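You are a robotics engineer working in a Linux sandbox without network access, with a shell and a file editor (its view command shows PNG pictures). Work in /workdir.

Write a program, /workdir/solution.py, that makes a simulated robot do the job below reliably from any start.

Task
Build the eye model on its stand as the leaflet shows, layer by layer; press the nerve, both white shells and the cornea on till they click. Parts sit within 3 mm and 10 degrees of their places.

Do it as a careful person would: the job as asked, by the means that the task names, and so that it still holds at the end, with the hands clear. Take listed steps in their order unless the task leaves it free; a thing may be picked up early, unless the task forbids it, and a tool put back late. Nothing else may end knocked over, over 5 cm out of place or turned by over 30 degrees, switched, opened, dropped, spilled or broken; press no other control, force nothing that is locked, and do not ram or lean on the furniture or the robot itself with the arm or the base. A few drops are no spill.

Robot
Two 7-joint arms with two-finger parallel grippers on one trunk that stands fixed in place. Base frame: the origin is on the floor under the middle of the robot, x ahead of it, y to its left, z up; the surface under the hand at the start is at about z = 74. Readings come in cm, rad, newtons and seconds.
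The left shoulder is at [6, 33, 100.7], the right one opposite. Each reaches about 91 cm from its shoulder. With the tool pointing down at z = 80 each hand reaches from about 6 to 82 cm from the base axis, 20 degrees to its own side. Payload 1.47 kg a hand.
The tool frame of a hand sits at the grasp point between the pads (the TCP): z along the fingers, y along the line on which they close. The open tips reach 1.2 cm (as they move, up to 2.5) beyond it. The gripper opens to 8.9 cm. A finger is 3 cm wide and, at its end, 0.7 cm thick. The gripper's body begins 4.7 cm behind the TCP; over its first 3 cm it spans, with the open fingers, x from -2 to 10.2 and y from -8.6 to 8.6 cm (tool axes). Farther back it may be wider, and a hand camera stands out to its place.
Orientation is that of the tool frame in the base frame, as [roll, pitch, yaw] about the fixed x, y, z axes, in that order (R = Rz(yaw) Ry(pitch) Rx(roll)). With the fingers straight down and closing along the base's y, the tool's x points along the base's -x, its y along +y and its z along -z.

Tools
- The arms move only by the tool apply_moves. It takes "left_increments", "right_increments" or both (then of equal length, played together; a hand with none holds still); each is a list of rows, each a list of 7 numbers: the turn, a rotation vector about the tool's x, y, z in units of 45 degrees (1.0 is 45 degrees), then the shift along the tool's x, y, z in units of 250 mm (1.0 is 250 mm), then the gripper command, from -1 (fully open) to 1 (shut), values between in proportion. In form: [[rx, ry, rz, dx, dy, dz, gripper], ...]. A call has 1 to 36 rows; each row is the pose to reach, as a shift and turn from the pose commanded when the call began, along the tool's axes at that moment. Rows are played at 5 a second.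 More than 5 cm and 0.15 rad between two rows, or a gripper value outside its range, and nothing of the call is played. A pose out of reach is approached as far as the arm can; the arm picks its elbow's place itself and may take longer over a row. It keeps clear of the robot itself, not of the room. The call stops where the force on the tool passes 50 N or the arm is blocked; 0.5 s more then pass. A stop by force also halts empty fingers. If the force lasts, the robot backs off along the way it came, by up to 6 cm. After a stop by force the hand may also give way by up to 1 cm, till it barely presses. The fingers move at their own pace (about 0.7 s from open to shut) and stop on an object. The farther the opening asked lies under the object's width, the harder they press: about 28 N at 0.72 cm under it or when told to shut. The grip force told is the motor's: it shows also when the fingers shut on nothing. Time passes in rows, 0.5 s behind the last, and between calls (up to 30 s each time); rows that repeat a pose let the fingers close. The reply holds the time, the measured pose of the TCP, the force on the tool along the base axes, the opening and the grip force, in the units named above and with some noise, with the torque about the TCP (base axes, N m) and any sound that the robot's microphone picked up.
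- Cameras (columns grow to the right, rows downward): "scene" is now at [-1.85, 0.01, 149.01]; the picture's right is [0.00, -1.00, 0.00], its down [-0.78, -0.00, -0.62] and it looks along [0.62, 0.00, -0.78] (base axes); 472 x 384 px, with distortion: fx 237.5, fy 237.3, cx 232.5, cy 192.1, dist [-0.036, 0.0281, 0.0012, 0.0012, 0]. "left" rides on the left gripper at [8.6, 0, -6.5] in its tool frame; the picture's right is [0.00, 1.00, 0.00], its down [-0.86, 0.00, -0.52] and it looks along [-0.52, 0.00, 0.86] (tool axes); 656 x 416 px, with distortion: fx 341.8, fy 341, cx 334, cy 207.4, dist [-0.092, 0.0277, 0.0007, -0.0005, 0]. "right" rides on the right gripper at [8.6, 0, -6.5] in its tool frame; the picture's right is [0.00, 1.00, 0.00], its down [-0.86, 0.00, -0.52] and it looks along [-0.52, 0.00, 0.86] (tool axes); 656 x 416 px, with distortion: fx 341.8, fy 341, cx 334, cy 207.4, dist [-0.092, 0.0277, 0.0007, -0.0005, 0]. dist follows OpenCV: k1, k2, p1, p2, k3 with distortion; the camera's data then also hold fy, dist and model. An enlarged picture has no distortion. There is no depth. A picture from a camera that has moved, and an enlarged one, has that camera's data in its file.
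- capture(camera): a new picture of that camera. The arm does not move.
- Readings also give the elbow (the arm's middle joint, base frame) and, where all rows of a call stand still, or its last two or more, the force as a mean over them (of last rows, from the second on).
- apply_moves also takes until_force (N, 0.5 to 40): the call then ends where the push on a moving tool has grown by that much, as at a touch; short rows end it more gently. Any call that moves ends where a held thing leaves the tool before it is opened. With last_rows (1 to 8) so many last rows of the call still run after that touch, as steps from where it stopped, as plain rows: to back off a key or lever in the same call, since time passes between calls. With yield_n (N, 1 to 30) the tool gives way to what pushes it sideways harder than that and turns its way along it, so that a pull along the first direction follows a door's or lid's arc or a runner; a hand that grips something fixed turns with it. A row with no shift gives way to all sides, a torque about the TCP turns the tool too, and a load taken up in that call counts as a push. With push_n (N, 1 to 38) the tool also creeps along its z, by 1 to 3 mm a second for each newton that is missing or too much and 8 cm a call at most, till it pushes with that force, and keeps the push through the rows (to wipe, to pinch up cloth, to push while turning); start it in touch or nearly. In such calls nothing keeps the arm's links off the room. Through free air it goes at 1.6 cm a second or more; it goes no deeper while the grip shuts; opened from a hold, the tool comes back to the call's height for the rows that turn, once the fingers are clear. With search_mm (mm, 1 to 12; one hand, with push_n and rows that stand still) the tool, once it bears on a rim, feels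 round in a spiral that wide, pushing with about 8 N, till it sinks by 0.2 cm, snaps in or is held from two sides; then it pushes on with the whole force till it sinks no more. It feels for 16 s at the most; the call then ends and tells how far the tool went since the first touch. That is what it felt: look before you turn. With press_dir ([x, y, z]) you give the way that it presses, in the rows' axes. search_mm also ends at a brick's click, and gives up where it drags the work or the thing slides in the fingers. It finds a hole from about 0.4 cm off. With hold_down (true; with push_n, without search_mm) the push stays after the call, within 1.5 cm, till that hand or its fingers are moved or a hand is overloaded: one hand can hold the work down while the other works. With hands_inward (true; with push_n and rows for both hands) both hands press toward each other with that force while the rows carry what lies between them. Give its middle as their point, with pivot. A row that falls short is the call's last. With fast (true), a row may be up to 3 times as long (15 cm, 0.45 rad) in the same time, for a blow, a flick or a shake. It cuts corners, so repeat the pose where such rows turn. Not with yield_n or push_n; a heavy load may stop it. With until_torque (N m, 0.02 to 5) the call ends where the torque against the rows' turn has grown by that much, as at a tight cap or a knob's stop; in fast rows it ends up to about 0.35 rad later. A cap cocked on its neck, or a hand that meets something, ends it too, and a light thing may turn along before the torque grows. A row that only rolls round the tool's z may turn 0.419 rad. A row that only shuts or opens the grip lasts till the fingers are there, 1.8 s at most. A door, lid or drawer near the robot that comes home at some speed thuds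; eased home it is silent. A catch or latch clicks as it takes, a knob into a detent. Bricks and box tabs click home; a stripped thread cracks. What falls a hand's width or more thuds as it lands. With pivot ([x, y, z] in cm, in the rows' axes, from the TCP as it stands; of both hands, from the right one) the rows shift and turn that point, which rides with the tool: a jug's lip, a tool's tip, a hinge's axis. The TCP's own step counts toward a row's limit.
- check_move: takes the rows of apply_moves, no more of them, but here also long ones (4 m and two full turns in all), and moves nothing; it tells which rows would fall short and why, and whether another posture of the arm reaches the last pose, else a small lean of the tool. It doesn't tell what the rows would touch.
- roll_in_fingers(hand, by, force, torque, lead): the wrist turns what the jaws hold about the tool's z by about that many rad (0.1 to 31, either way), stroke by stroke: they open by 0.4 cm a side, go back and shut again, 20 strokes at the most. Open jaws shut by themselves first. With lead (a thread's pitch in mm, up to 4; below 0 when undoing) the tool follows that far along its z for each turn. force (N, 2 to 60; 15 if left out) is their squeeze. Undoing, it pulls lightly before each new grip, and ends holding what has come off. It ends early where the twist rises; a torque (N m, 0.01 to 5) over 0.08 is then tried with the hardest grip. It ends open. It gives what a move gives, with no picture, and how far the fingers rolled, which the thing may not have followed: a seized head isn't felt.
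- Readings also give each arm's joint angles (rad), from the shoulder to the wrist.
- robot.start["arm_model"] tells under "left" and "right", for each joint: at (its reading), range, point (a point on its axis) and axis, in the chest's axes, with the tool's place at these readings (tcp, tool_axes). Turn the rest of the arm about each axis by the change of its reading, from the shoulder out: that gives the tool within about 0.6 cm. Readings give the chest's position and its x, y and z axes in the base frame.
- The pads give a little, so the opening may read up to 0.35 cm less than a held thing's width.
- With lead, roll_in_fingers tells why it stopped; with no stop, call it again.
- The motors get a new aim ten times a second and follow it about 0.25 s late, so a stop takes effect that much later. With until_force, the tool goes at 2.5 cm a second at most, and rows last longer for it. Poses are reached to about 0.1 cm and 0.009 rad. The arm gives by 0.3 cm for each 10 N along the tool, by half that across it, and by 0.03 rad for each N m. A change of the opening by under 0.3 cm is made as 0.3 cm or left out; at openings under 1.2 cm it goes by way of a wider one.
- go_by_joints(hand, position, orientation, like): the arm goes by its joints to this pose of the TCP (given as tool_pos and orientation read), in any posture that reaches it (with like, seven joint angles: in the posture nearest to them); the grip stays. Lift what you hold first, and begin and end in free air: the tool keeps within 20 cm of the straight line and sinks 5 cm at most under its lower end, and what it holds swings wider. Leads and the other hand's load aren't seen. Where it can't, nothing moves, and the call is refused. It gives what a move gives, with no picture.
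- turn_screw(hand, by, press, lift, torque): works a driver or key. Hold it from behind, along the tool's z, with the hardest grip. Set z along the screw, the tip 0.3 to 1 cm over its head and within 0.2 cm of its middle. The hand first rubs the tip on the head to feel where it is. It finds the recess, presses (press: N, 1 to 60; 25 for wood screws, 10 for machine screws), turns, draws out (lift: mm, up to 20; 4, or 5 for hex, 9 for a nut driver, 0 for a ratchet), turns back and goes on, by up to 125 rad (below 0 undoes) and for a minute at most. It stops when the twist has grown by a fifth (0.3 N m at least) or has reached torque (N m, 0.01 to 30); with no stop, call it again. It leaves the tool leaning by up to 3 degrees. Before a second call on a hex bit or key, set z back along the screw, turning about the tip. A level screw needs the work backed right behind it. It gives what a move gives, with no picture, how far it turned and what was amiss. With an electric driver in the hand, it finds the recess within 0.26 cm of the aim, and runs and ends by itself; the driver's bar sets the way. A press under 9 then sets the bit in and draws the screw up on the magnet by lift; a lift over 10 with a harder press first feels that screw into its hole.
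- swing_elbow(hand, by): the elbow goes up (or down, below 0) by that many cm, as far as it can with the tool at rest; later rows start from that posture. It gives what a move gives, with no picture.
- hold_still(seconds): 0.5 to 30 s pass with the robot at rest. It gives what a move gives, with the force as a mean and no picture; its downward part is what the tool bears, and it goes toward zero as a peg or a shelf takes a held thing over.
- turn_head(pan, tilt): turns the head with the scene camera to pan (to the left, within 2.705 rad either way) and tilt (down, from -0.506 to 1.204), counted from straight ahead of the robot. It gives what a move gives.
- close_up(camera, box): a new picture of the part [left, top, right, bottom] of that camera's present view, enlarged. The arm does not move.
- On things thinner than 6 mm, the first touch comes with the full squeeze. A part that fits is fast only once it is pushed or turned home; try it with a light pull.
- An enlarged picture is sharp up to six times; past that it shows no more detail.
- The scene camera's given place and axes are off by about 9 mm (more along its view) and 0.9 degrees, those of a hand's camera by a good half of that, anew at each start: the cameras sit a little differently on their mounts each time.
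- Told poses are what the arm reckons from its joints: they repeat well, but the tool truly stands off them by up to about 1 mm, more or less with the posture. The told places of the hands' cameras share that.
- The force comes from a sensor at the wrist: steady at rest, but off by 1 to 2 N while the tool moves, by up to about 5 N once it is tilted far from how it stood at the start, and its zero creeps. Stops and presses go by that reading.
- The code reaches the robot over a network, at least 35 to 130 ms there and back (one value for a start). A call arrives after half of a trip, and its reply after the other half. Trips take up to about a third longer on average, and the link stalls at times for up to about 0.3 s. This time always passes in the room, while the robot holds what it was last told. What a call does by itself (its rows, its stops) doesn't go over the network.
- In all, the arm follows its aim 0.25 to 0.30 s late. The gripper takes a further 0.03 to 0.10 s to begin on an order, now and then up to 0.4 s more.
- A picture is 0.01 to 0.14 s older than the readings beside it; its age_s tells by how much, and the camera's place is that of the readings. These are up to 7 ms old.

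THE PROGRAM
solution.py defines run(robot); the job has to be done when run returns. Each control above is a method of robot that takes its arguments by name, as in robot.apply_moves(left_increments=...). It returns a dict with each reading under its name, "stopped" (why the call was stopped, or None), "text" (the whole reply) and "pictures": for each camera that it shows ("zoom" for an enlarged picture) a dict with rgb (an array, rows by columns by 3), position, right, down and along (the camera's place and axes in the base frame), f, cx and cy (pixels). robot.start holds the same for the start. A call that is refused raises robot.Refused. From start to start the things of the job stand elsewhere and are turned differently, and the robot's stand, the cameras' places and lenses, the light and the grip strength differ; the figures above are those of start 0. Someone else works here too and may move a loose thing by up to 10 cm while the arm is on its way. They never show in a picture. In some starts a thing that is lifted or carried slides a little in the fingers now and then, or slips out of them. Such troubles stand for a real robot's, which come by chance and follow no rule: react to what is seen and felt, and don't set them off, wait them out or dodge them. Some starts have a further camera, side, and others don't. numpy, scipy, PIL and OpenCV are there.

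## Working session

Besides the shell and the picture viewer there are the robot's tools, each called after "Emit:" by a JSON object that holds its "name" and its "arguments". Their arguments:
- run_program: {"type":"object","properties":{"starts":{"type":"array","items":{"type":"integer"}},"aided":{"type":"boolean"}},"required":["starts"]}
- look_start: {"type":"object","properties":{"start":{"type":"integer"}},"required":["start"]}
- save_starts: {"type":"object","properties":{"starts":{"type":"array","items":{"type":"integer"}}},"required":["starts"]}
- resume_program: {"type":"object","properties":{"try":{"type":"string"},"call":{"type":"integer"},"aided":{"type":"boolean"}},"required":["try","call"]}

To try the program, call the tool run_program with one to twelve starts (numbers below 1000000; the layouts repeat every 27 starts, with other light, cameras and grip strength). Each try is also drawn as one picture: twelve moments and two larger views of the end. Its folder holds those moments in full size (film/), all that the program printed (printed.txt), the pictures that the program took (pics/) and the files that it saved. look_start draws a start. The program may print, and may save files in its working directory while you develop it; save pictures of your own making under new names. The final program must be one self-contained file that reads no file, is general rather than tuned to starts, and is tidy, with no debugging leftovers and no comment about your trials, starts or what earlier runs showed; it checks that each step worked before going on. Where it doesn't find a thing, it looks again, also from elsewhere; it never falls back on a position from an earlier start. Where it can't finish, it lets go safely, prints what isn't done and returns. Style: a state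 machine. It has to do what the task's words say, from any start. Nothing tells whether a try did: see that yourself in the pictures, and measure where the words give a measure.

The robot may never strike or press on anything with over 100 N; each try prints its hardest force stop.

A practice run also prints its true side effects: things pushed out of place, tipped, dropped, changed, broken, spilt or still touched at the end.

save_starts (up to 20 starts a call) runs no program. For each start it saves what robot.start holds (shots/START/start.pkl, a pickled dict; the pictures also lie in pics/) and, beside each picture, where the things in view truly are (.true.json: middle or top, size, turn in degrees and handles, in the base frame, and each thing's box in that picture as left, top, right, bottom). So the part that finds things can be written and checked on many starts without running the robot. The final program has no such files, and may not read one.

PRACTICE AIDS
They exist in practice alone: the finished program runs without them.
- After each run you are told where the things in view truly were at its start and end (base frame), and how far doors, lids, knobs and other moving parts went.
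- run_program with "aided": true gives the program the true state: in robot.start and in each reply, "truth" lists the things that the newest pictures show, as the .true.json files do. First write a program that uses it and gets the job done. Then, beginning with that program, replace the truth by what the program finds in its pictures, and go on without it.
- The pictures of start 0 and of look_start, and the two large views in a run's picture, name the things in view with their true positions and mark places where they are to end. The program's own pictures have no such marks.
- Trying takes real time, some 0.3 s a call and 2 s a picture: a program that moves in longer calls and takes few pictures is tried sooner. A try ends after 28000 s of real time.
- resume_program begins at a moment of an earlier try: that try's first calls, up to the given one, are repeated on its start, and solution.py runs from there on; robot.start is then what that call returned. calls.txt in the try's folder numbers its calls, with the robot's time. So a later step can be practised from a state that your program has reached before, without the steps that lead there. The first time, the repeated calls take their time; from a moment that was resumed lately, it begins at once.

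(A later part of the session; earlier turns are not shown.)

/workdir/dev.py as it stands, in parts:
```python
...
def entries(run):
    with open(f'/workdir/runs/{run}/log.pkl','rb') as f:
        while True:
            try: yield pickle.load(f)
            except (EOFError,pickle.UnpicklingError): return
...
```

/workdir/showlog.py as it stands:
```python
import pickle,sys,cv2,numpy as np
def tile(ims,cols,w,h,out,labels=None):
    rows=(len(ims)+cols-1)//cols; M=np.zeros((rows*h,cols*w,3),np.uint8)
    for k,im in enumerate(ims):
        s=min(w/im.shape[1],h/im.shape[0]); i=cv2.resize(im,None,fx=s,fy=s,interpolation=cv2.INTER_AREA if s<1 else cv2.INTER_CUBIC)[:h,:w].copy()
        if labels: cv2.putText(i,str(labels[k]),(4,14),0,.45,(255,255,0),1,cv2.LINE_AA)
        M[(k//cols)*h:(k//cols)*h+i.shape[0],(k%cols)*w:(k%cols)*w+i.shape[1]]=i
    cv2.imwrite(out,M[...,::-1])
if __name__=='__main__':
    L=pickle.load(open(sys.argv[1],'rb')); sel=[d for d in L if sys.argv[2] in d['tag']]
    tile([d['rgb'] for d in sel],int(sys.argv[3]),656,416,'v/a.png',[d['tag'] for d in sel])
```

```bash
cd /workdir; cat src/60_job.py exp/logger.py exp/phys1.py; cat dev.py
```

```text
# ---------------------------------------------------------------- the job

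class Job:
    """The state machine. Each state is a method that does one step and returns the next state."""

    def __init__(self, robot):
        self.robot, self.scene = robot, Scene()
        self.hands = [Hand(robot, side) for side in HANDS]
        self.hand, self.held, self.views, self.tries = self.hands[0], None, [], 0

    @property
    def part(self):
        return PARTS[len(self.scene.built) - 1]

    # ---- moving and measuring

    def parking(self, hand):
        return Pose((42, 32 * hand.sign, 100), tool_axes(25 * hand.sign))

    def park(self, hand):
        self.travel(self.parking(hand), WIDEST, hand)
        if abs(hand.joints[2]) > 0.45 or abs(hand.joints[4]) > 1:
            hand.go_by_joints(self.parking(hand))
            log('tidied', hand.joints)  #dev

    def travel(self, goal, opening=None, hand=None):
        hand = hand or self.hand
        hand.asked = hand.asked if opening is None else min(opening, WIDEST)
        for way in itertools.islice(routes(self.scene, hand, goal, self.held if hand is self.hand else None), 2):
            if hand.reaches(*way):
                return hand.go(*way)
            log('no reach', hand.reply['time'], goal.at, len(way))  #dev
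        return False

    def use(self, hand):
        if hand is not self.hand or abs(hand.joints[2]) > 0.8:
            self.park(self.hand)
        self.hand = hand

    def look_at(self, body, count, margin=1.5):
        """Enlarged pictures of the body from several sides."""
        views = []
        for _ in range(count):
            poses = lookouts(self.scene, self.hand, body.centre, 17 + body.shape.reach, [view.eye for view in views])
            if any(self.travel(pose, WIDEST) for _, pose in itertools.islice(poses, 3)):
                views.append(self.hand.zoom(body.centre, body.shape.reach + margin))
        return [view for view in views if view]

    def measure_held(self, margin=0.6):
        body = self.hand.pose @ self.held
        view = self.hand.zoom(body.centre, body.shape.reach + margin)
        body = fit(self.hand.pose @ self.held, [view], slack=(0.2, 10))
        if body.support < 0.6:
            body = search(body, [view], 0.8, 40)
        self.held = self.hand.pose.inverse() @ body
        log('held', self.held.centre, self.held.axis, body.support, self.hand.opening)  #dev
        return view

    # ---- states

    def choose(self):
        if len(self.scene.built) > len(PARTS):
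            return self.finish
        body = self.scene.loose[self.part.name]
        self.use(min(self.hands, key=lambda hand: norm(hand.shoulder - body.centre)))
        return self.inspect

    def inspect(self):
        guess = self.scene.loose[self.part.name]
        self.views = self.look_at(guess, 2)
        body = search(guess, self.views, 0.6 if self.scene.giver else 1.2, 0 if self.scene.giver else 180, self.scene.others(guess.name))
        self.scene.loose[body.name] = body
        log('inspect', body.name, body.centre, body.axis, body.support, self.error(body))  #dev
        return self.pick if body.support > 0.45 or self.scene.giver else self.refind

    def pick(self):
        part, scene, hand = self.part, self.scene, self.hand
        body = scene.loose[part.name]
        if part.name == "nerve" and body.tilt() > 45:
            part = LYING_NERVE
        for cost, grasp in itertools.islice(grasps(scene, hand, part, body), 12):
            hover = raised(hand, grasp.pose, 4.0)
            if hand.reaches(hover, grasp.pose) and self.travel(hover, grasp.opening + 1):
                break
        else:
            log('no grasp')  #dev
            return self.finish
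        log('grasp', cost, grasp.held.centre, grasp.held.axis, grasp.pose.axes[:, 2], hand.winding(grasp.pose)[0], grasp.opening, hand.joints)  #dev
        view = hand.zoom(body.centre, body.shape.reach + 0.8)
        if fit(body, [view], scene.others(body.name), slack=(0.15, 3)).support < 0.6 * body.support:
            return self.refind
        now = fit(body, [*self.views, view], scene.others(body.name), slack=(0.3, 5))
        pose = grasp.pose.shifted(now.centre - body.centre)
        hand.go(raised(hand, pose, 2.0), opening=grasp.opening)
        ok = hand.go(pose, step=0.5, until_force=8)
        hand.set_fingers(part.width - 0.75)
        log('shut', ok, hand.opening, hand.reply[hand.side + '_finger_force'], hand.reply[hand.side + '_ft_force'])  #dev
        self.held = hand.pose.inverse() @ now
        del scene.loose[part.name]
        if scene.giver:
            self.observe('taken')  #dev
            giver, scene.giver = scene.giver, None
            giver.set_fingers(part.width + 1.5)
            giver.go(giver.pose.shifted(-8 * giver.pose.axes[:, 2]))
            self.park(giver)
        else:
            hand.go(raised(hand, pose, 4.0), step=1.5)
        self.measure_held()
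        if hand.opening < part.width - 0.55:
            self.held = None
            return self.refind
        return self.hand_over if part is LYING_NERVE else self.place

    def hand_over(self):
        scene, giver = self.scene, self.hand
        if not self.travel(offering(scene, giver, self.held)):
            return self.finish
        self.measure_held()
        log('offer', giver.joints)  #dev
        scene.loose["nerve"], scene.giver = giver.pose @ self.held, giver
        self.hand, self.held = self.hands[giver is self.hands[0]], None
        return self.inspect

    def relay(self):
        part, scene, hand = self.part, self.scene, self.hand
        target = spot_for(scene, hand, part, hand.pose.at)
        for _, pose in itertools.islice(placements(scene, hand, part, self.held, target), 8):
            pose = pose.shifted(UP * release_height(scene, part, pose))
            if self.travel(raised(hand, pose, 2.0)):
                break
        else:
            return self.finish
        ok = hand.go(pose, step=0.3, until_force=4)
        log('relay', ok, target.centre, hand.pose.at - pose.at)  #dev
        scene.loose[part.name] = hand.pose @ self.held
        self.release()
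        return self.inspect

    def release(self):
        self.hand.set_fingers(self.part.width + 0.6, 0.25)
        self.held = None
        self.hand.go(raised(self.hand, self.hand.pose, 4.0), step=1.5)

    def place(self):
        part, scene, hand = self.part, self.scene, self.hand
        for cost, pose in itertools.islice(placements(scene, hand, part, self.held, scene.seat(part)), 6):
            if cost < 30 and self.travel(raised(hand, pose, 8.0)):
                break
        else:
            return self.relay
        log('place', cost, release_height(scene, part, pose), pose.axes[:, 2], hand.winding(pose)[0], hand.joints)  #dev
        views = []
        for height in (8.0, 3.5):
            hand.go(raised(hand, pose, height))
            views.append(hand.zoom(scene.built[-1].at_height(scene.built[-1].shape.height), 4.0))
            self.measure_held()
            self.track_model(views)
            axes = swing(pose.axes @ self.held.axis, UP) @ pose.axes
            pose = Pose(scene.seat(part).centre - axes @ self.held.centre, axes)
        pose = pose.shifted(UP * release_height(scene, part, pose))
        hand.go(pose.shifted(UP * 1.8), step=1.5)
        ok = hand.go(pose, step=0.2, until_force=6)
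        log('lowered', ok, hand.pose.at - pose.at, hand.reply[hand.side + '_ft_force'], sound(hand))  #dev
        self.observe('lowered')  #dev
        if part.clicks:
            hand.push(15, rows=8, press_dir=(-UP @ hand.pose.axes).tolist())
            log('pushed', hand.pose.at - pose.at, hand.reply[hand.side + '_ft_force'], sound(hand))  #dev
            hand.go(hand.pose.shifted(UP * 0.25))
        self.release()
        self.observe('released')  #dev
        scene.built.append(scene.seat(part))
        return self.press if part.clicks else self.verify

    def track_model(self, views):
        scene = self.scene
        top = scene.built[-1]
        mark = top if top.name in ("stand", "nerve") else scene.built[2]
        others = scene.others(mark.name) + ([self.hand.pose @ self.held] if self.held else [])
        found = fit(mark, views[-1:], others, slack=(0.2, 0.3))
        eye = views[-1].eye
        shift = eye + (found.centre - eye) * (mark.centre - eye)[2] / (found.centre - eye)[2] - mark.centre
        log('track', mark.name, shift, found.centre - mark.centre, found.support)  #dev
        scene.move_model(shift)

    def press(self):
        scene, hand = self.scene, self.hand
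        part = PARTS[len(scene.built) - 2]
        top = Body(part.name, (0, 0, tip_depth(part.press_opening) + part.press_at - part.shape.height / 2), -UP)
        options = [(strain(hand, pose), pose) for pose in (
            Pose(scene.built[-1].centre - tool_axes(yaw) @ top.centre, tool_axes(yaw)) for yaw in range(0, 360, 10))]
        pose = min(options, key=lambda option: option[0])[1]
        self.travel(pose.shifted(UP * 2.5), part.press_opening)
        hand.go(pose.shifted(UP * 0.8), step=1)
        hand.go(pose.shifted(-UP * 0.3), step=0.15, until_force=3)
        log('touch', hand.pose.at - pose.at, hand.reply[hand.side + '_ft_force'], sound(hand))  #dev
        for force in (15, 25, 35):
            hand.push(force, rows=6)
            log('press', force, hand.pose.at - pose.at, hand.reply[hand.side + '_ft_force'], sound(hand))  #dev
        hand.go(pose.shifted(UP * 3), step=1)
        return self.verify

    def verify(self):
        body = self.scene.built[-1]
        views = self.look_at(body, 2)
        found = fit(body, views, self.scene.others(body.name), slack=(0.3, 10))
        log('verify', body.name, found.centre - body.centre, found.tilt(), found.support, self.error(body))  #dev
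        self.observe('verify')  #dev
        return self.choose

    def finish(self):
        self.use(self.hands[self.hand is self.hands[0]])
        return None


import pickle, time
np.set_printoptions(suppress=True, linewidth=200, precision=2)
class Logger:
    """dev only: records calls and pictures"""
    def __init__(s, robot):
        s.r=robot; s.start=robot.start; s.Refused=robot.Refused; s.tag=''; s.f=open('log.pkl','wb'); s.n=0; s.read={k:v for k,v in robot.start.items() if k not in('pictures','text')}
        pickle.dump(dict(call='start',reply=robot.start),s.f); s.truth={}; s.note(robot.start)
    def note(s,r):
        for t in r.get('truth') or []: s.truth[NAMES.get(t['name'],t['name'])]=t
    def __getattr__(s,name):
        def call(**kw):
            r=getattr(s.r,name)(**kw); s.n+=1; s.note(r)
            if 'left_tool_pos' in r: s.read={k:v for k,v in r.items() if k not in('pictures','text')}
            pickle.dump(dict(call=name,n=s.n,kw=kw,reply=dict(r),tag=s.tag,read=s.read),s.f); s.f.flush()
            return r
        return call
NAMES={'model stand':'stand','choroid cup':'choroid','retina cup':'retina','vitreous body':'vitreous','model lens':'lens','ciliary ring':'ring','iris disc':'iris','optic nerve':'nerve','back sclera shell':'back shell','front sclera shell':'front shell','cornea':'cornea'}


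ROBOT=None
def log(*a):
    def f(x):
        if isinstance(x,(float,np.floating)): return '%.2f'%x
        if isinstance(x,(list,np.ndarray)): return '['+' '.join('%.2f'%v for v in x)+']'
        return str(x)
    line='%.0f #%d '%(ROBOT.read['time'],ROBOT.n)+' '.join(map(f,a))
    open('dev.txt','a').write(line+'\n')
def sound(hand):
    r=hand.reply
    return {k:v for k,v in r.items() if k not in hand.robot.start and k!='text' and 'mean' not in k and v}
def truth_now():
    return ROBOT.truth
def error(self,body):
    t=ROBOT.truth.get(body.name)
    return 'err [%.2f %.2f %.2f] tilt %s'%(*(body.centre-t['centre']),t['tilt']) if t else ''
def observe(self,tag):
    other=self.hands[self.hand is self.hands[0]]
    ROBOT.tag='obs '+tag
    if self.scene.giver: other.look()
    else: other.zoom(self.scene.built[-1].centre+UP*2,7)
    ROBOT.tag=''
def parking(self,hand):
    return Pose(vec(45,30*hand.sign,94),turn(X,-25*hand.sign)@tool_axes(45*hand.sign))
def refind(self):
    n=self.part.name; self.travel(Pose((50,15*self.hand.sign,100),tool_axes(15*self.hand.sign)),WIDEST); self.hand.look()
    self.scene.loose[n]=Body(n,ROBOT.truth[n]['centre']); log('refind',self.scene.loose[n].centre); return self.choose
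def setup(self):
    robot=self.robot; S=self.scene
    for h in self.hands: h.go_by_joints(Pose((40,30*h.sign,103),tool_axes(25*h.sign)))
    for h in self.hands:
        views=[]
        for k,(x,y,z) in enumerate([(47,27,108),(52,10,106)]):
            ax=tool_axes(10*h.sign,-15); h.go(Pose(vec(x,y*h.sign,z)-ax@CAMERA.at,ax)); robot.tag='survey'; views.append(h.look()); robot.tag=''
        calibrate_roughly(h.camera,views)
        stand=Body('stand',ROBOT.truth['stand']['centre']); sv=[h.zoom(stand.centre,7)]
        self.hand=h; sv+=self.look_at(stand,2); fv=views+[h.look()]
        stand=calibrate(h.camera,fv,search(stand,sv,1.0,0),sv); log('stand',stand.centre,self.error(stand),h.camera.mount.at)
        if not S.built: S.built=[Body('stand',stand.centre)]
        h.go(h.pose.shifted(UP*6),self.parking(h))
    for p in PARTS: S.loose[p.name]=Body(p.name,ROBOT.truth[p.name]['centre'])
    for side,f in zip(HANDS,FIXTURES):
        t=ROBOT.truth[side+' model board']; S.boards.append((Pose((*t['centre'][:2],74.8),turn(UP,t['yaw']+90)),f))
    t=ROBOT.truth['eye model leaflet']; L=(MAP-t['centre'][:2])@turn(UP,t['yaw']+90)[:2,:2]
    S.heights=np.clip(2.75*(9.65-np.abs(L[...,0])),0,27)*(np.abs(L[...,1])<21)
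    S.bare=(MAP[...,0]>32)&(np.abs(MAP[...,1])<30)&(S.heights==0)
    for pose,_ in S.boards: S.bare&=(np.abs((pose.inverse()@map_points(74))[...,:2])-BOARD[:2]).max(2)>0
    return self.choose
Job.error=error; Job.observe=observe; Job.parking=parking; Job.setup=setup; Job.refind=refind
def run(robot):
    global ROBOT
    ROBOT=robot=Logger(robot); job=Job(robot); state=job.setup
    try:
        seen={}
        for _ in range(90):
            k=(len(job.scene.built),state.__name__); seen[k]=seen.get(k,0)+1
            if seen[k]>3: print('loop',k); break
            try: state=state()
            except Slipped: log('SLIPPED'); job.held=None; job.hand.go(job.hand.pose,opening=8.88); state=job.refind
            if not state: break
    except Exception:
        import traceback; print(traceback.format_exc()[-900:])
import glob,pickle,sys,time
for _f in sorted(glob.glob('/workdir/src/*.py')): exec(compile(open(_f).read(),_f,'exec'))
from showlog import tile
np.set_printoptions(suppress=True,linewidth=200,precision=2)
NAMES={'model stand':'stand','choroid cup':'choroid','retina cup':'retina','vitreous body':'vitreous','model lens':'lens','ciliary ring':'ring','iris disc':'iris','optic nerve':'nerve','back sclera shell':'back shell','front sclera shell':'front shell','cornea':'cornea'}
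def entries(run):
    with open(f'/workdir/runs/{run}/log.pkl','rb') as f:
        while True:
            try: yield pickle.load(f)
            except (EOFError,pickle.UnpicklingError): return
def load(run):
    cams={h:Camera() for h in HANDS}; views=[]; T={}
    for e in entries(run):
        r=e['reply']
        for t in r.get('truth') or []: T.setdefault(NAMES.get(t['name'],t['name']),t)
        if e['call'] in('capture','close_up'):
            h=e['kw']['camera']; d=r['pictures'][h if e['call']=='capture' else 'zoom']
            v=View(d,cams[h],e['read'][h+'_opening']); v.rgb=d['rgb']; v.tag=e['tag']; v.side=h; v.n=e['n']; v.wide=e['call']=='capture'; v.truth={NAMES.get(t['name'],t['name']):t for t in r.get('truth') or []}; views.append(v)
    return views,cams,T
def draw(v,bodies,k=1,cols=((0,255,0),(255,0,255),(0,255,255),(255,255,0))):
    im=cv2.resize(v.rgb,None,fx=k,fy=k,interpolation=cv2.INTER_CUBIC)
    for i,b in enumerate(bodies):
        P=b.edges(v.eye,.15)[0] if hasattr(b,'edges') else b
        for u in (v.project(P)+.5)*k-.5: cv2.circle(im,(int(u[0]*16),int(u[1]*16)),18,cols[i%len(cols)],-1,cv2.LINE_AA,4)
    return im
RUNS5=[f'005_start{s}' for s in (27,28,29,30,31,32,34,36,37,38,39,40)]
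def load5(run):
    views,cams,T=load(run); M=pickle.load(open('/workdir/mounts5.pkl','rb'))
    for h in HANDS: cams[h].mount=Pose(*M[run,h])
    return views,cams,T
def loadba(run):
    views,cams,T=load(run); M=pickle.load(open('/workdir/ba3.pkl','rb'))
    for h in HANDS: cams[h].mount=Pose(*M[run,h][:2])
    for v in views:
        off=M[run,v.side][2]; k=0 if v.tag[:7]=='survey0' else 1 if v.tag[:7]=='survey1' else 2; v.tool=v.tool.shifted(off[:3]+off[3+3*k:6+3*k])
    return views,cams,T
def facing(v,b,half,size=400,dots=True):
    P,ax=facing_grid(v,b.centre,half,2*half/size); im=np.clip(v.sample(P)-14,0,255).astype(np.uint8).copy()
    if dots:
        E=b.edges(v.eye,.15)[0]; t=unit(v.eye-b.centre); F=(E-b.centre)@ax.T*(norm(v.eye-b.centre)/((v.eye-E)@t))[:,None]/(2*half/size)+len(P)//2
        for u in F: cv2.circle(im,(int(u[1]*16),int(u[0]*16)),20,(0,255,0),-1,cv2.LINE_AA,4)
    return im
def whiten(views,cams):
    for h in HANDS:
        vs=[v for v in views if v.side==h and v.wide and 'survey' in v.tag]; P=map_points(74)
        cams[h].white=np.median(np.log(np.vstack([v.sample(P)[v.shows(P)&(np.abs(MAP[...,1])<40)&(MAP[...,0]<65)] for v in vs])),0)
    return [v for v in views if v.wide and 'survey' in v.tag]
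```

```bash
cd /workdir; cat t7.py t8.py; cat exp/collect1.py; cut -c1-170 runs/009_start28/dev.txt | head -150
```

```text
from dev import *
ims=[]; P5=pickle.load(open('poses5.pkl','rb'))
for run in RUNS5:
    views,cams,T=load5(run); W=whiten(views,cams); o=[]; t=time.time()
    for n in SHAPES:
        C=candidates(n,W,74.0,np.abs(MAP[...,1])<50,8); d=[norm(level(c-T[n]['centre'])) for c in C]; k=int(np.argmin(d)) if d else -1
        if k or d[k]>.7: o.append('%s %d/%d %.1f'%(n[:3],k,len(C),d[k] if d else 99))
    t1=time.time(); B=find_boards(W,74.0); t2=time.time()
    known=np.any([from_above(v,74.0)[2] for v in W],0)
    for p,f in B:
        tr=T[HANDS[FIXTURES.index(f)]+' model board']; o.append('B %.1f %.0f'%(norm(level(p.at-tr['centre'])),heading(p.axes[:,0])-tr['yaw']-90))
        known|=(np.abs((p.inverse()@map_points(74))[...,:2])-BOARD[:2]).max(2)<1
    for n in SHAPES: known|=np.linalg.norm(MAP-T[n]['centre'][:2],axis=2)<SHAPES[n].reach+1
    print(run[9:],' | '.join(o),'t %.1f %.1f'%(t1-t,t2-t1))
    Hh=heights_of_the_rest(known); t=T['eye model leaflet']; L=(MAP-t['centre'][:2])@turn(UP,t['yaw']+90)[:2,:2]
    true=np.clip(2.75*(9.65-np.abs(L[...,0])),0,27)*(np.abs(L[...,1])<21)
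    im=np.dstack([np.clip(Hh*9+(Hh>0)*40,0,255),np.clip(true*5+(true>0)*60,0,255),known*120]).astype(np.uint8)
    for n in SHAPES: cv2.circle(im,tuple(int(i) for i in map_index(vec(*T[n]['centre'])))[::-1],int(SHAPES[n].radius/CELL),(255,255,255),1)
    ims.append(im[::-1,::-1].copy())
tile(ims,4,400,231,'v/a.png')
from dev import *
import sys
st=pickle.load(open('shots/0/start.pkl','rb'))
class R: start=st
def scene_from(T,poses):
    S=Scene(); S.built=[Body('stand',T['stand']['centre'])]
    for p in PARTS: S.loose[p.name]=poses[p.name]
    for side,f in zip(HANDS,FIXTURES):
        t=T[side+' model board']; S.boards.append((Pose((*t['centre'][:2],74.8),turn(UP,t['yaw']+90)),f))
    t=T['eye model leaflet']; L=(MAP-t['centre'][:2])@turn(UP,t['yaw']+90)[:2,:2]
    S.heights=np.clip(2.75*(9.65-np.abs(L[...,0])),0,27)*(np.abs(L[...,1])<21)
    S.bare=(MAP[...,0]>32)&(np.abs(MAP[...,1])<30)&(S.heights==0)
    for pose,_ in S.boards: S.bare&=(np.abs((pose.inverse()@map_points(74))[...,:2])-BOARD[:2]).max(2)>0
    return S
if __name__=='__main__':
  P5=pickle.load(open('poses5.pkl','rb')); print(list(P5.items())[:1])
  for run in RUNS5[:int(sys.argv[1])]:
    T={}
    for e in entries(run):
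        for t in e['reply'].get('truth') or []: T.setdefault(NAMES.get(t['name'],t['name']),t)
    S=scene_from(T,{p.name:Body(p.name,*P5[run,p.name][:2]) for p in PARTS}); H=[Hand(R,s) for s in HANDS]; o=[]; t0=time.time()
    for p in PARTS:
        b=S.loose[p.name]; h=min(H,key=lambda h:norm(h.shoulder-b.centre))
        g=next(grasps(S,h,LYING_NERVE if p.name=='nerve' else p,b),None)
        if g:
            c,g=g; pl=next(placements(S,h,p,g.held,S.seat(p)),None)
            o.append('%s t%.0f c%.0f l%.0f r%.0f w%.0f %s'%(p.name[:3],b.tilt(),c,angle(g.pose.axes[:,2],-UP),angle(g.held.axis,-UP),h.winding(g.pose)[0],'p%.0f d%.1f'%(pl[0],release_height(S,p,pl[1])) if pl else 'RELAY'))
        else: o.append(p.name+' NONE')
        del S.loose[p.name]; S.built.append(S.seat(p))
    print(run[9:],'|'.join(o),'%.1fs'%(time.time()-t0))
def look_pose(point, distance, axes):
    return Pose(point - axes @ (CAMERA @ (UP*distance)), axes)
def run(robot):
    robot=Logger(robot); H={s:Hand(robot,s) for s in HANDS}; T={}
    def note():
        pass
    for t in robot.start['truth']: T[t['name']]=t
    for h in H.values():
        ok=h.go_by_joints(Pose((40,30*h.sign,103),tool_axes(25*h.sign))); print(h.side,ok,h.reply['time'],h.joints)
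    for h in H.values():
        for k,(x,y,z) in enumerate([(47,27,108),(52,10,106)]):
            ax=tool_axes(10*h.sign,-15); ok=h.go(Pose(vec(x,y*h.sign,z)-ax@CAMERA.at,ax)); print(ok,h.reply['time'],h.joints)
            robot.tag=f'survey{k}'; r=robot.capture(camera=h.side)
            for t in r['truth']: T[t['name']]=t
            for n,t in T.items():
                if n in NAMES and (n=='model stand' or (n in ('choroid cup','ciliary ring','iris disc','optic nerve','back sclera shell'))==(h.side=='left')):
                    robot.tag=f'survey{k} {NAMES[n]}'; h.zoom(vec(*t['centre']),SHAPES[NAMES[n]].reach+1.6)
        c=vec(*T['model stand']['centre'])+UP
        ok=h.go(look_pose(c,17,tool_axes(10*h.sign))); print(ok,h.reply['time'],h.joints)
        robot.tag='close'; h.look(); robot.tag='close stand'; h.zoom(c,2.5)
        h.go(h.pose.shifted(UP*8),Pose((40,34*h.sign,100),tool_axes(25*h.sign)))
19 #14 stand [64.54 -2.64 75.16] err [-0.16 0.06 -0.04] tilt 0 [9.03 0.00 -6.48]
32 #27 stand [64.75 -2.52 75.16] err [0.05 0.18 -0.04] tilt 0 [8.00 0.18 -5.74]
38 #31 tidied [0.16 -0.20 -0.29 2.36 0.43 1.07 -2.71]
43 #37 inspect nerve [44.39 19.51 74.80] [0.33 -0.94 -0.00] 0.86 err [-0.11 0.01 0.00] tilt 90
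45 #40 grasp 1.65 [1.41 0.00 1.95] [1.00 0.00 -0.00] [-0.00 0.00 -1.00] 127.08 3.00 [0.60 0.06 -0.29 2.50 0.03 0.59 -0.95]
50 #44 shut True 1.56 16.70 [-0.30 0.20 0.20]
52 #46 held [1.39 0.01 2.03] [1.00 0.00 0.02] 0.79 1.56
56 #49 held [1.35 0.01 2.07] [1.00 0.00 0.02] 0.83 1.56
56 #49 offer [0.22 0.60 -0.12 2.20 1.71 1.61 -2.80]
64 #55 inspect nerve [48.09 2.29 86.96] [-0.00 0.01 1.00] 0.73 err [0.09 0.19 -0.14] tilt 1
72 #59 grasp 4.97 [0.00 0.00 2.94] [0.00 0.00 -1.00] [0.00 -0.01 -1.00] 280.22 3.00 [0.81 0.29 -0.12 1.75 0.03 1.11 1.73]
77 #63 shut True 1.56 17.80 [-0.70 -0.70 0.30]
84 #69 held [-0.10 0.00 3.00] [-0.01 -0.00 -1.00] 0.74 1.56
91 #72 place 0.14 0.00 [0.01 -0.00 -1.00] 47.71 [0.20 0.77 0.44 1.23 -0.34 1.20 -2.14]
92 #75 held [-0.23 -0.01 3.13] [-0.04 -0.00 -1.00] 0.85 1.56
92 #75 track stand [0.16 0.14 0.00] [0.17 0.14 -0.01] 0.94
94 #78 held [-0.22 -0.00 3.13] [-0.04 -0.00 -1.00] 0.84 1.56
94 #78 track stand [-0.04 0.01 0.00] [-0.00 -0.00 -0.06] 0.94
98 #80 lowered True [0.12 -0.04 0.12] [1.80 -0.40 0.80] {"right joints allow a turn about the tool's z of": [5.76, -1.047]}
100 #82 pushed [0.28 -0.02 -0.10] [-3.40 -4.00 15.20] {"right joints allow a turn about the tool's z of": [5.76, -1.047]}
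109 #90 touch [-0.02 0.10 0.17] [0.00 0.00 0.50] {"right joints allow a turn about the tool's z of": [5.76, -1.047], 'stopped in row 7 (right hand)': "the force on the to
111 #91 press 15 [0.26 0.18 0.11] [-2.00 -1.40 15.40] {"right joints allow a turn about the tool's z of": [5.76, -1.047]}
112 #92 press 25 [0.36 0.26 0.05] [-6.00 -3.80 25.60] {"right joints allow a turn about the tool's z of": [5.76, -1.047]}
114 #93 press 35 [0.37 0.29 0.04] [-11.30 -6.90 35.80] {"right joints allow a turn about the tool's z of": [5.76, -1.047]}
119 #100 verify nerve [0.08 -0.04 0.01] 0.26 0.84 err [-0.03 0.22 -0.14] tilt 0
129 #109 inspect back shell [64.72 22.05 76.53] [0.00 -0.00 1.00] 0.90 err [-0.18 -0.05 0.03] tilt 0
132 #112 grasp 0.23 [0.00 -0.00 2.75] [0.00 0.00 -1.00] [-0.00 0.00 -1.00] 40.61 7.30 [0.32 0.58 -0.17 1.64 0.12 0.93 -2.51]
138 #116 shut True 5.76 17.10 [0.00 0.10 0.50]
139 #118 held [0.02 0.00 2.79] [-0.00 0.00 -1.00] 0.84 5.76
142 #120 place 0.15 0.00 [0.00 0.00 -1.00] 41.29 [0.56 0.88 -0.02 0.89 0.02 1.38 -2.44]
143 #123 held [0.02 0.00 2.80] [-0.00 0.00 -1.00] 0.81 5.76
143 #123 track nerve [-0.06 -0.16 0.00] [-0.08 -0.16 0.05] 0.66
144 #126 held [0.01 0.00 2.80] [-0.00 0.00 -1.00] 0.82 5.76
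144 #126 track nerve [0.02 -0.01 0.00] [-0.02 -0.02 0.07] 0.77
148 #128 lowered False [0.08 0.02 0.64] [-0.20 0.10 0.00] {"left joints allow a turn about the tool's z of": [0.698, -5.76], 'stopped in row 9 (left hand)': "the force on
150 #130 pushed [0.05 -0.10 0.03] [-6.40 3.40 14.00] {"left joints allow a turn about the tool's z of": [0.698, -5.76]}
159 #138 touch [-0.00 -0.04 0.20] [0.00 0.20 0.50] {"left joints allow a turn about the tool's z of": [0.698, -5.76], 'stopped in row 7 (left hand)': "the force on the to
162 #139 press 15 [0.17 -0.14 0.09] [-2.60 0.90 13.60] {"left joints allow a turn about the tool's z of": [0.698, -5.76]}
164 #140 press 25 [0.21 -0.22 0.16] [-6.10 2.60 25.70] {"left joints allow a turn about the tool's z of": [0.698, -5.76]}
166 #141 press 35 [0.24 -0.25 -0.09] [-11.30 5.70 37.30] {"left joints allow a turn about the tool's z of": [0.698, -5.76], 'heard': 'snap'}
168 #142 SLIPPED
172 #146 refind [69.60 8.60 76.20]
179 #152 inspect choroid [69.41 8.54 76.23] [0.01 0.01 1.00] 0.87 err [-0.19 -0.06 0.03] tilt 0
182 #155 grasp 2.80 [0.00 0.00 3.02] [0.00 0.00 -1.00] [-0.01 -0.01 -1.00] 50.88 6.60 [0.39 0.90 -0.05 1.09 0.05 1.16 -2.28]
188 #159 shut True 5.24 17.40 [-0.10 -0.20 0.60]
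189 #161 held [-0.05 0.01 3.03] [0.01 -0.00 -1.00] 0.86 5.24
191 #163 place 2.99 0.32 [-0.01 -0.00 -1.00] 41.10 [0.52 0.91 0.06 0.80 -0.04 1.45 -2.41]
192 #166 held [-0.07 0.01 3.05] [0.01 -0.00 -1.00] 0.85 5.24
192 #166 track back shell [-0.02 0.01 0.00] [-0.09 -0.00 0.15] 0.87
193 #169 held [-0.08 0.02 3.05] [0.01 -0.00 -1.00] 0.83 5.24
193 #169 track back shell [0.02 -0.03 0.00] [-0.06 -0.04 0.12] 0.76
197 #171 lowered True [0.03 0.04 0.03] [-0.50 0.00 -0.30] {"left joints allow a turn about the tool's z of": [0.698, -5.76]}
204 #179 verify choroid [-0.05 -0.03 0.17] 0.19 0.83 err [-0.08 0.02 -0.12] tilt 0
212 #187 inspect retina [69.23 -17.56 76.07] [-0.00 -0.00 1.00] 0.92 err [0.03 0.14 -0.13] tilt 0
217 #190 grasp 3.32 [0.00 0.00 3.06] [-0.00 0.00 -1.00] [0.00 0.00 -1.00] 43.69 6.00 [0.03 0.78 0.30 1.34 -0.24 1.06 -2.25]
222 #194 shut True 4.56 17.90 [0.50 0.10 -0.30]
223 #196 held [0.05 -0.00 3.07] [0.00 0.00 -1.00] 0.90 4.56
225 #198 place 3.04 0.37 [-0.00 0.00 -1.00] 47.21 [0.25 0.75 0.38 1.11 -0.27 1.32 -2.18]
226 #201 held [0.03 -0.00 3.08] [0.00 0.00 -1.00] 0.90 4.56
226 #201 track back shell [0.07 0.13 0.00] [0.14 0.11 -0.16] 0.56
228 #204 held [0.05 0.00 3.07] [0.00 0.00 -1.00] 0.91 4.56
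228 #204 track back shell [0.09 0.03 0.00] [0.06 0.05 0.06] 0.86
232 #206 lowered True [-0.03 0.02 -0.03] [0.40 -0.10 0.00] {"right joints allow a turn about the tool's z of": [5.76, -1.047]}
238 #214 verify retina [0.02 -0.03 0.06] 0.27 0.89 err [0.08 0.19 -0.11] tilt 0
243 #220 inspect vitreous [63.28 -17.05 76.03] [-0.00 0.01 1.00] 0.77 err [0.08 0.05 -0.17] tilt 0
248 #223 grasp 7.16 [0.00 -0.00 2.62] [0.00 -0.00 -1.00] [0.00 -0.01 -1.00] 45.71 5.30 [0.01 0.59 0.32 1.67 -0.22 0.92 -2.21]
254 #227 shut True 3.80 17.70 [0.40 0.00 0.10]
255 #229 held [0.10 -0.02 2.61] [-0.02 0.00 -1.00] 0.61 3.80
257 #231 SLIPPED
261 #235 refind [63.60 -14.00 76.20]
267 #241 inspect vitreous [63.67 -13.92 76.08] [0.00 -0.00 1.00] 0.74 err [0.07 0.08 -0.12] tilt 0
272 #244 grasp 7.47 [0.00 0.00 2.62] [-0.00 -0.00 -1.00] [-0.00 0.00 -1.00] 63.20 5.30 [0.07 0.63 0.32 1.60 -0.23 0.95 -1.90]
278 #248 shut True 3.80 16.70 [0.60 -0.20 -0.20]
279 #250 held [-0.02 0.01 2.63] [-0.00 -0.00 -1.00] 0.69 3.80
281 #252 place 7.16 0.89 [-0.00 -0.00 -1.00] 47.44 [0.23 0.77 0.42 1.09 -0.30 1.34 -2.18]
282 #255 held [-0.11 -0.00 2.72] [0.01 0.00 -1.00] 0.60 3.80
282 #255 track back shell [-0.03 -0.02 0.00] [-0.03 -0.02 0.01] 0.79
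284 #258 held [-0.04 -0.00 2.67] [-0.00 0.00 -1.00] 0.73 3.80
284 #258 track back shell [-0.01 0.01 0.00] [-0.04 0.02 0.05] 0.88
287 #260 lowered True [0.01 0.01 -0.02] [0.10 -0.10 -0.20] {"right joints allow a turn about the tool's z of": [5.585, -1.047]}
294 #268 verify vitreous [0.09 -0.02 -0.03] 0.47 0.78 err [0.04 0.18 -0.10] tilt 0
299 #274 inspect lens [57.59 -16.47 75.97] [0.00 -0.01 1.00] 0.98 err [0.09 0.13 -0.03] tilt 0
302 #277 grasp 0.72 [0.00 0.00 2.28] [0.00 0.00 -1.00] [-0.00 0.01 -1.00] 47.59 3.50 [-0.04 0.45 0.37 1.92 -0.21 0.81 -2.17]
307 #281 shut True 2.08 18.00 [0.40 0.00 -0.30]
309 #283 held [-0.06 0.00 2.25] [0.01 -0.00 -1.00] 0.96 2.08
311 #285 place 1.16 0.13 [-0.01 0.00 -1.00] 47.32 [0.24 0.77 0.42 1.05 -0.28 1.38 -2.18]
312 #288 held [-0.07 0.00 2.26] [0.01 -0.00 -1.00] 0.94 2.08
312 #288 track back shell [0.00 0.02 0.00] [0.01 0.02 -0.03] 0.75
313 #291 held [-0.07 0.00 2.26] [0.01 -0.00 -1.00] 0.93 2.08
313 #291 track back shell [-0.01 -0.01 0.00] [-0.03 -0.00 0.03] 0.89
317 #293 lowered True [0.05 -0.01 0.01] [0.10 -0.20 -0.40] {"right joints allow a turn about the tool's z of": [5.585, -1.047]}
324 #301 verify lens [0.12 -0.04 -0.04] 0.34 0.95 err [-0.07 0.19 -0.11] tilt 0
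331 #309 inspect ring [53.84 10.14 75.31] [-0.00 -0.01 1.00] 0.80 err [-0.16 -0.06 0.01] tilt 0
335 #312 grasp 0.62 [0.00 -0.00 2.19] [-0.00 -0.00 -1.00] [0.00 0.01 -1.00] 40.76 4.90 [0.51 0.40 -0.07 1.98 0.03 0.76 -2.45]
340 #316 shut True 3.48 18.00 [0.00 -0.30 0.30]
342 #318 held [0.05 0.01 2.27] [-0.00 0.00 -1.00] 0.79 3.48
344 #320 place 0.70 0.00 [0.00 0.00 -1.00] 41.24 [0.56 0.91 -0.02 0.76 0.01 1.48 -2.42]
345 #323 held [0.01 0.01 2.30] [0.00 0.00 -1.00] 0.82 3.48
345 #323 track back shell [-0.12 -0.03 0.00] [0.05 -0.00 -0.40] 0.52
346 #326 held [0.01 0.01 2.30] [0.00 0.00 -1.00] 0.80 3.48
346 #326 track back shell [-0.02 -0.09 0.00] [-0.08 -0.10 0.10] 0.83
350 #328 lowered True [0.03 0.10 -0.01] [-0.40 0.10 0.30] {"left joints allow a turn about the tool's z of": [0.698, -5.76]}
357 #336 verify ring [0.04 0.01 -0.03] 3.84 0.47 err [-0.21 -0.03 -0.07] tilt 0
363 #342 inspect iris [61.87 11.49 75.80] [-0.02 -0.03 1.00] 0.85 err [-0.13 -0.01 0.00] tilt 0
367 #345 grasp 3.24 [0.00 0.00 2.33] [-0.00 0.00 -1.00] [0.02 0.03 -1.00] 51.92 4.20 [0.51 0.59 -0.16 1.66 0.07 0.89 -2.29]
372 #349 shut True 2.80 17.80 [-0.40 -0.60 0.50]
374 #351 held [0.10 0.01 2.29] [-0.03 0.02 -1.00] 0.93 2.80
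376 #353 place 3.40 0.37 [0.03 0.02 -1.00] 42.03 [0.57 0.88 -0.02 0.80 -0.02 1.45 -2.41]
376 #356 held [0.14 0.01 2.25] [-0.04 0.02 -1.00] 0.93 2.80
376 #356 track back shell [0.01 0.01 0.00] [-0.06 -0.00 0.15] 0.86
378 #359 held [0.15 0.01 2.24] [-0.05 0.02 -1.00] 0.95 2.80
378 #359 track back shell [0.01 -0.03 0.00] [-0.06 -0.04 0.12] 0.82
382 #361 lowered True [-0.00 0.03 -0.12] [-0.10 -0.50 0.30] {"left joints allow a turn about the tool's z of": [0.698, -5.76]}
389 #369 verify iris [-0.07 -0.03 0.16] 5.93 0.71 err [-0.19 -0.05 -0.17] tilt 0
393 #372 tidied [0.18 -0.20 -0.31 2.37 0.43 1.06 -2.71]
398 #378 inspect front shell [63.67 -26.71 76.03] [-0.00 0.00 1.00] 0.97 err [0.07 0.09 -0.07] tilt 0
402 #381 grasp 14.84 [0.00 0.00 0.94] [-0.00 -0.00 -1.00] [0.00 -0.00 -1.00] 66.34 7.30 [-0.02 0.55 0.15 1.76 -0.11 0.83 -1.92]
407 #385 shut True 5.80 17.40 [0.80 -0.10 0.30]
408 #387 held [-0.07 0.00 0.86] [0.01 0.00 -1.00] 0.90 5.80
411 #389 place 0.34 0.03 [-0.01 0.00 -1.00] 47.28 [0.27 0.75 0.36 1.11 -0.25 1.33 -2.20]
412 #392 held [-0.07 0.00 0.86] [0.01 -0.00 -1.00] 0.89 5.80
412 #392 track back shell [0.05 0.12 0.00] [0.10 0.10 -0.13] 0.48
413 #395 held [-0.07 0.00 0.86] [0.01 0.00 -1.00] 0.89 5.80
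413 #395 track back shell [0.10 -0.00 0.00] [0.05 0.02 0.09] 0.85
418 #397 lowered True [0.01 0.01 0.23] [0.30 -0.20 3.70] {"right joints allow a turn about the tool's z of": [5.76, -1.047]}
420 #398 pushed [0.07 0.06 0.21] [-3.90 -3.40 14.40] {"right joints allow a turn about the tool's z of": [5.76, -1.047]}
428 #405 touch [0.03 -0.01 0.25] [0.90 0.00 0.40] {"right joints allow a turn about the tool's z of": [5.585, -1.047], 'stopped in row 6 (right hand)': "the force on the 
430 #406 press 15 [0.14 0.08 0.22] [-3.90 -2.40 15.20] {"right joints allow a turn about the tool's z of": [5.76, -1.047]}
432 #407 press 25 [0.20 0.14 0.20] [-6.30 -4.40 24.80] {"right joints allow a turn about the tool's z of": [5.76, -1.047]}
434 #408 press 35 [0.24 0.17 0.09] [-10.50 -5.90 33.90] {"right joints allow a turn about the tool's z of": [5.76, -1.047], 'heard': 'snap'}
439 #415 verify front shell [0.01 0.02 0.08] 0.14 0.91 err [0.06 0.16 -0.11] tilt 0
446 #421 inspect cornea [54.98 -29.22 75.44] [-0.00 -0.01 1.00] 0.91 err [0.08 0.08 -0.06] tilt 0
449 #424 grasp 0.45 [0.00 0.00 2.14] [-0.00 -0.00 -1.00] [0.00 0.01 -1.00] 49.24 4.30 [-0.13 0.29 0.21 2.15 -0.09 0.71 -2.22]
455 #428 shut True 2.88 18.00 [0.40 0.00 -0.20]
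456 #430 held [-0.08 -0.00 2.17] [0.03 0.00 -1.00] 0.85 2.88
459 #432 place 0.48 0.03 [-0.03 0.01 -1.00] 46.83 [0.29 0.78 0.34 0.97 -0.21 1.44 -2.23]
460 #435 held [-0.15 0.00 2.25] [0.06 0.01 -1.00] 0.80 2.88
460 #435 track back shell [-0.00 0.03 0.00] [-0.02 0.04 0.04] 0.83
461 #438 held [-0.14 -0.01 2.24] [0.06 0.00 -1.00] 0.78 2.88
461 #438 track back shell [0.00 0.00 0.00] [-0.02 0.01 0.05] 0.82
465 #440 lowered True [0.06 -0.02 0.04] [0.90 -0.30 0.00] {"right joints allow a turn about the tool's z of": [5.585, -0.873]}
467 #441 pushed [0.21 -0.01 -0.18] [-3.10 -3.40 15.10] {"right joints allow a turn about the tool's z of": [5.585, -0.873], 'heard': 'snap'}
477 #448 touch [0.05 0.04 -0.04] [0.50 0.20 0.40] {"right joints allow a turn about the tool's z of": [5.585, -1.047], 'stopped in row 8 (right hand)': "the force on the 
479 #449 press 15 [0.13 0.10 -0.10] [-2.20 -2.00 15.30] {"right joints allow a turn about the tool's z of": [5.585, -1.047]}
481 #450 press 25 [0.25 0.17 -0.11] [-5.30 -3.50 25.00] {"right joints allow a turn about the tool's z of": [5.76, -1.047]}
483 #451 press 35 [0.37 0.24 -0.10] [-8.00 -5.20 34.60] {"right joints allow a turn about the tool's z of": [5.76, -1.047]}
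488 #458 verify cornea [0.02 -0.05 0.01] 0.88 0.81 err [0.06 0.20 -0.12] tilt 0
```

View /workdir/start0/pics/000_scene.png

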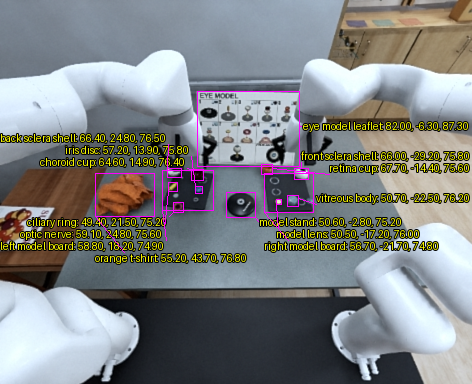

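```bash
cd /workdir; python - <<'E'
from dev import *
for e in entries('009_start28'):
    if e.get('n') in (80,82,90,91,93,94,128,130,141,142,231,408,441):
        print(e['n'],e['call'],{k:(v if 'incre' not in k else len(v)) for k,v in e['kw'].items()}); 
        t=e['reply']['text']; print('   ',[l for l in t.split('\n') if any(w in l for w in('heard','stop','push','force','time'))and 'left_f' not in l][:8], e['reply']['stopped'])
E
```

```text
80 apply_moves {'right_increments': 9, 'until_force': 6}
    ['time: 97.5', 'right_ft_force: [1.8, -0.4, 0.8]', 'right_finger_force: 18.2'] None
82 apply_moves {'right_increments': 8, 'push_n': 15, 'press_dir': [0.04504741922043593, 0.005970174829493853, 0.9989670099828544]}
    ['time: 99.9', 'left_mean force: [-0.08, 0.26, -0.02]', 'right_ft_force: [-3.4, -4.0, 15.2]', 'right_mean force: [-2.37, -3.34, 12.49]', 'right_finger_force: 18.3'] None
90 apply_moves {'right_increments': 8, 'until_force': 3}
    ['time: 108.8', 'right_ft_force: [0.0, 0.0, 0.5]', 'right_finger_force: 21.4', "stopped in row 7 (right hand): the force on the tool changed by as much as was asked; the commanded pose now lies on the row's line, as far along as the tool got"] stopped in row 7 (right hand): the force on the tool changed by as much as was asked; the commanded pose now lies on the row's line, as far along as the tool got
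91 apply_moves {'right_increments': 6, 'push_n': 15}
    ['time: 110.7', 'left_mean force: [-0.07, 0.32, 0.09]', 'right_ft_force: [-2.0, -1.4, 15.4]', 'right_mean force: [-1.78, -1.23, 12.09]', 'right_finger_force: 21.6'] None
93 apply_moves {'right_increments': 6, 'push_n': 35}
    ['time: 114.4', 'left_mean force: [-0.1, 0.35, 0.1]', 'right_ft_force: [-11.3, -6.9, 35.8]', 'right_mean force: [-10.4, -6.46, 33.66]', 'right_finger_force: 21.7'] None
94 apply_moves {'right_increments': 3}
    ['time: 115.7', 'right_ft_force: [0.6, 0.3, -0.1]', 'right_finger_force: 21.5', 'heard: snap'] None
128 apply_moves {'left_increments': 9, 'until_force': 6}
    ['time: 148.0', 'right_ft_force: [0.5, 0.0, 0.2]', 'right_finger_force: 0.0', "stopped in row 9 (left hand): the force on the tool changed by as much as was asked; the commanded pose now lies on the row's line, as far along as the tool got"] stopped in row 9 (left hand): the force on the tool changed by as much as was asked; the commanded pose now lies on the row's line, as far along as the tool got
130 apply_moves {'left_increments': 8, 'push_n': 15, 'press_dir': [0.0024056557372985764, -0.0022652013611930122, 0.9999945408267326]}
    ['time: 150.4', 'left_mean force: [-5.26, 2.84, 10.96]', 'right_ft_force: [0.5, -0.2, 0.1]', 'right_mean force: [0.48, -0.06, 0.14]', 'right_finger_force: 0.1'] None
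141 apply_moves {'left_increments': 6, 'push_n': 35}
    ['time: 166.3', 'left_mean force: [-9.41, 5.3, 32.47]', 'right_ft_force: [0.5, -0.1, 0.4]', 'right_mean force: [0.43, -0.13, 0.16]', 'right_finger_force: 0.0', 'heard: snap'] None
142 apply_moves {'left_increments': 4}
    ['time: 168.3', 'right_ft_force: [0.2, 0.0, 0.0]', 'right_finger_force: 0.1', 'stopped in row 4 (left hand): the held thing left the tool; the commanded pose is now the measured one'] stopped in row 4 (left hand): the held thing left the tool; the commanded pose is now the measured one
231 apply_moves {'right_increments': 5}
    ['time: 257.1', 'right_ft_force: [0.5, 0.2, -0.6]', 'right_finger_force: 0.0', 'stopped in row 4 (right hand): the held thing left the tool; the commanded pose is now the measured one'] stopped in row 4 (right hand): the held thing left the tool; the commanded pose is now the measured one
408 apply_moves {'right_increments': 6, 'push_n': 35}
    ['time: 433.8', 'left_mean force: [0.05, -0.2, 0.28]', 'right_ft_force: [-10.5, -5.9, 33.9]', 'right_mean force: [-10.04, -6.27, 32.35]', 'right_finger_force: 5.5', 'heard: snap'] None
441 apply_moves {'right_increments': 8, 'push_n': 15, 'press_dir': [-0.06190177087467147, -0.0010163502472370534, 0.9980817290155926]}
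    ['time: 467.3', 'left_mean force: [-0.27, -0.08, 0.1]', 'right_ft_force: [-3.1, -3.4, 15.1]', 'right_mean force: [-2.25, -2.98, 12.23]', 'right_finger_force: 18.1', 'heard: snap'] None
```

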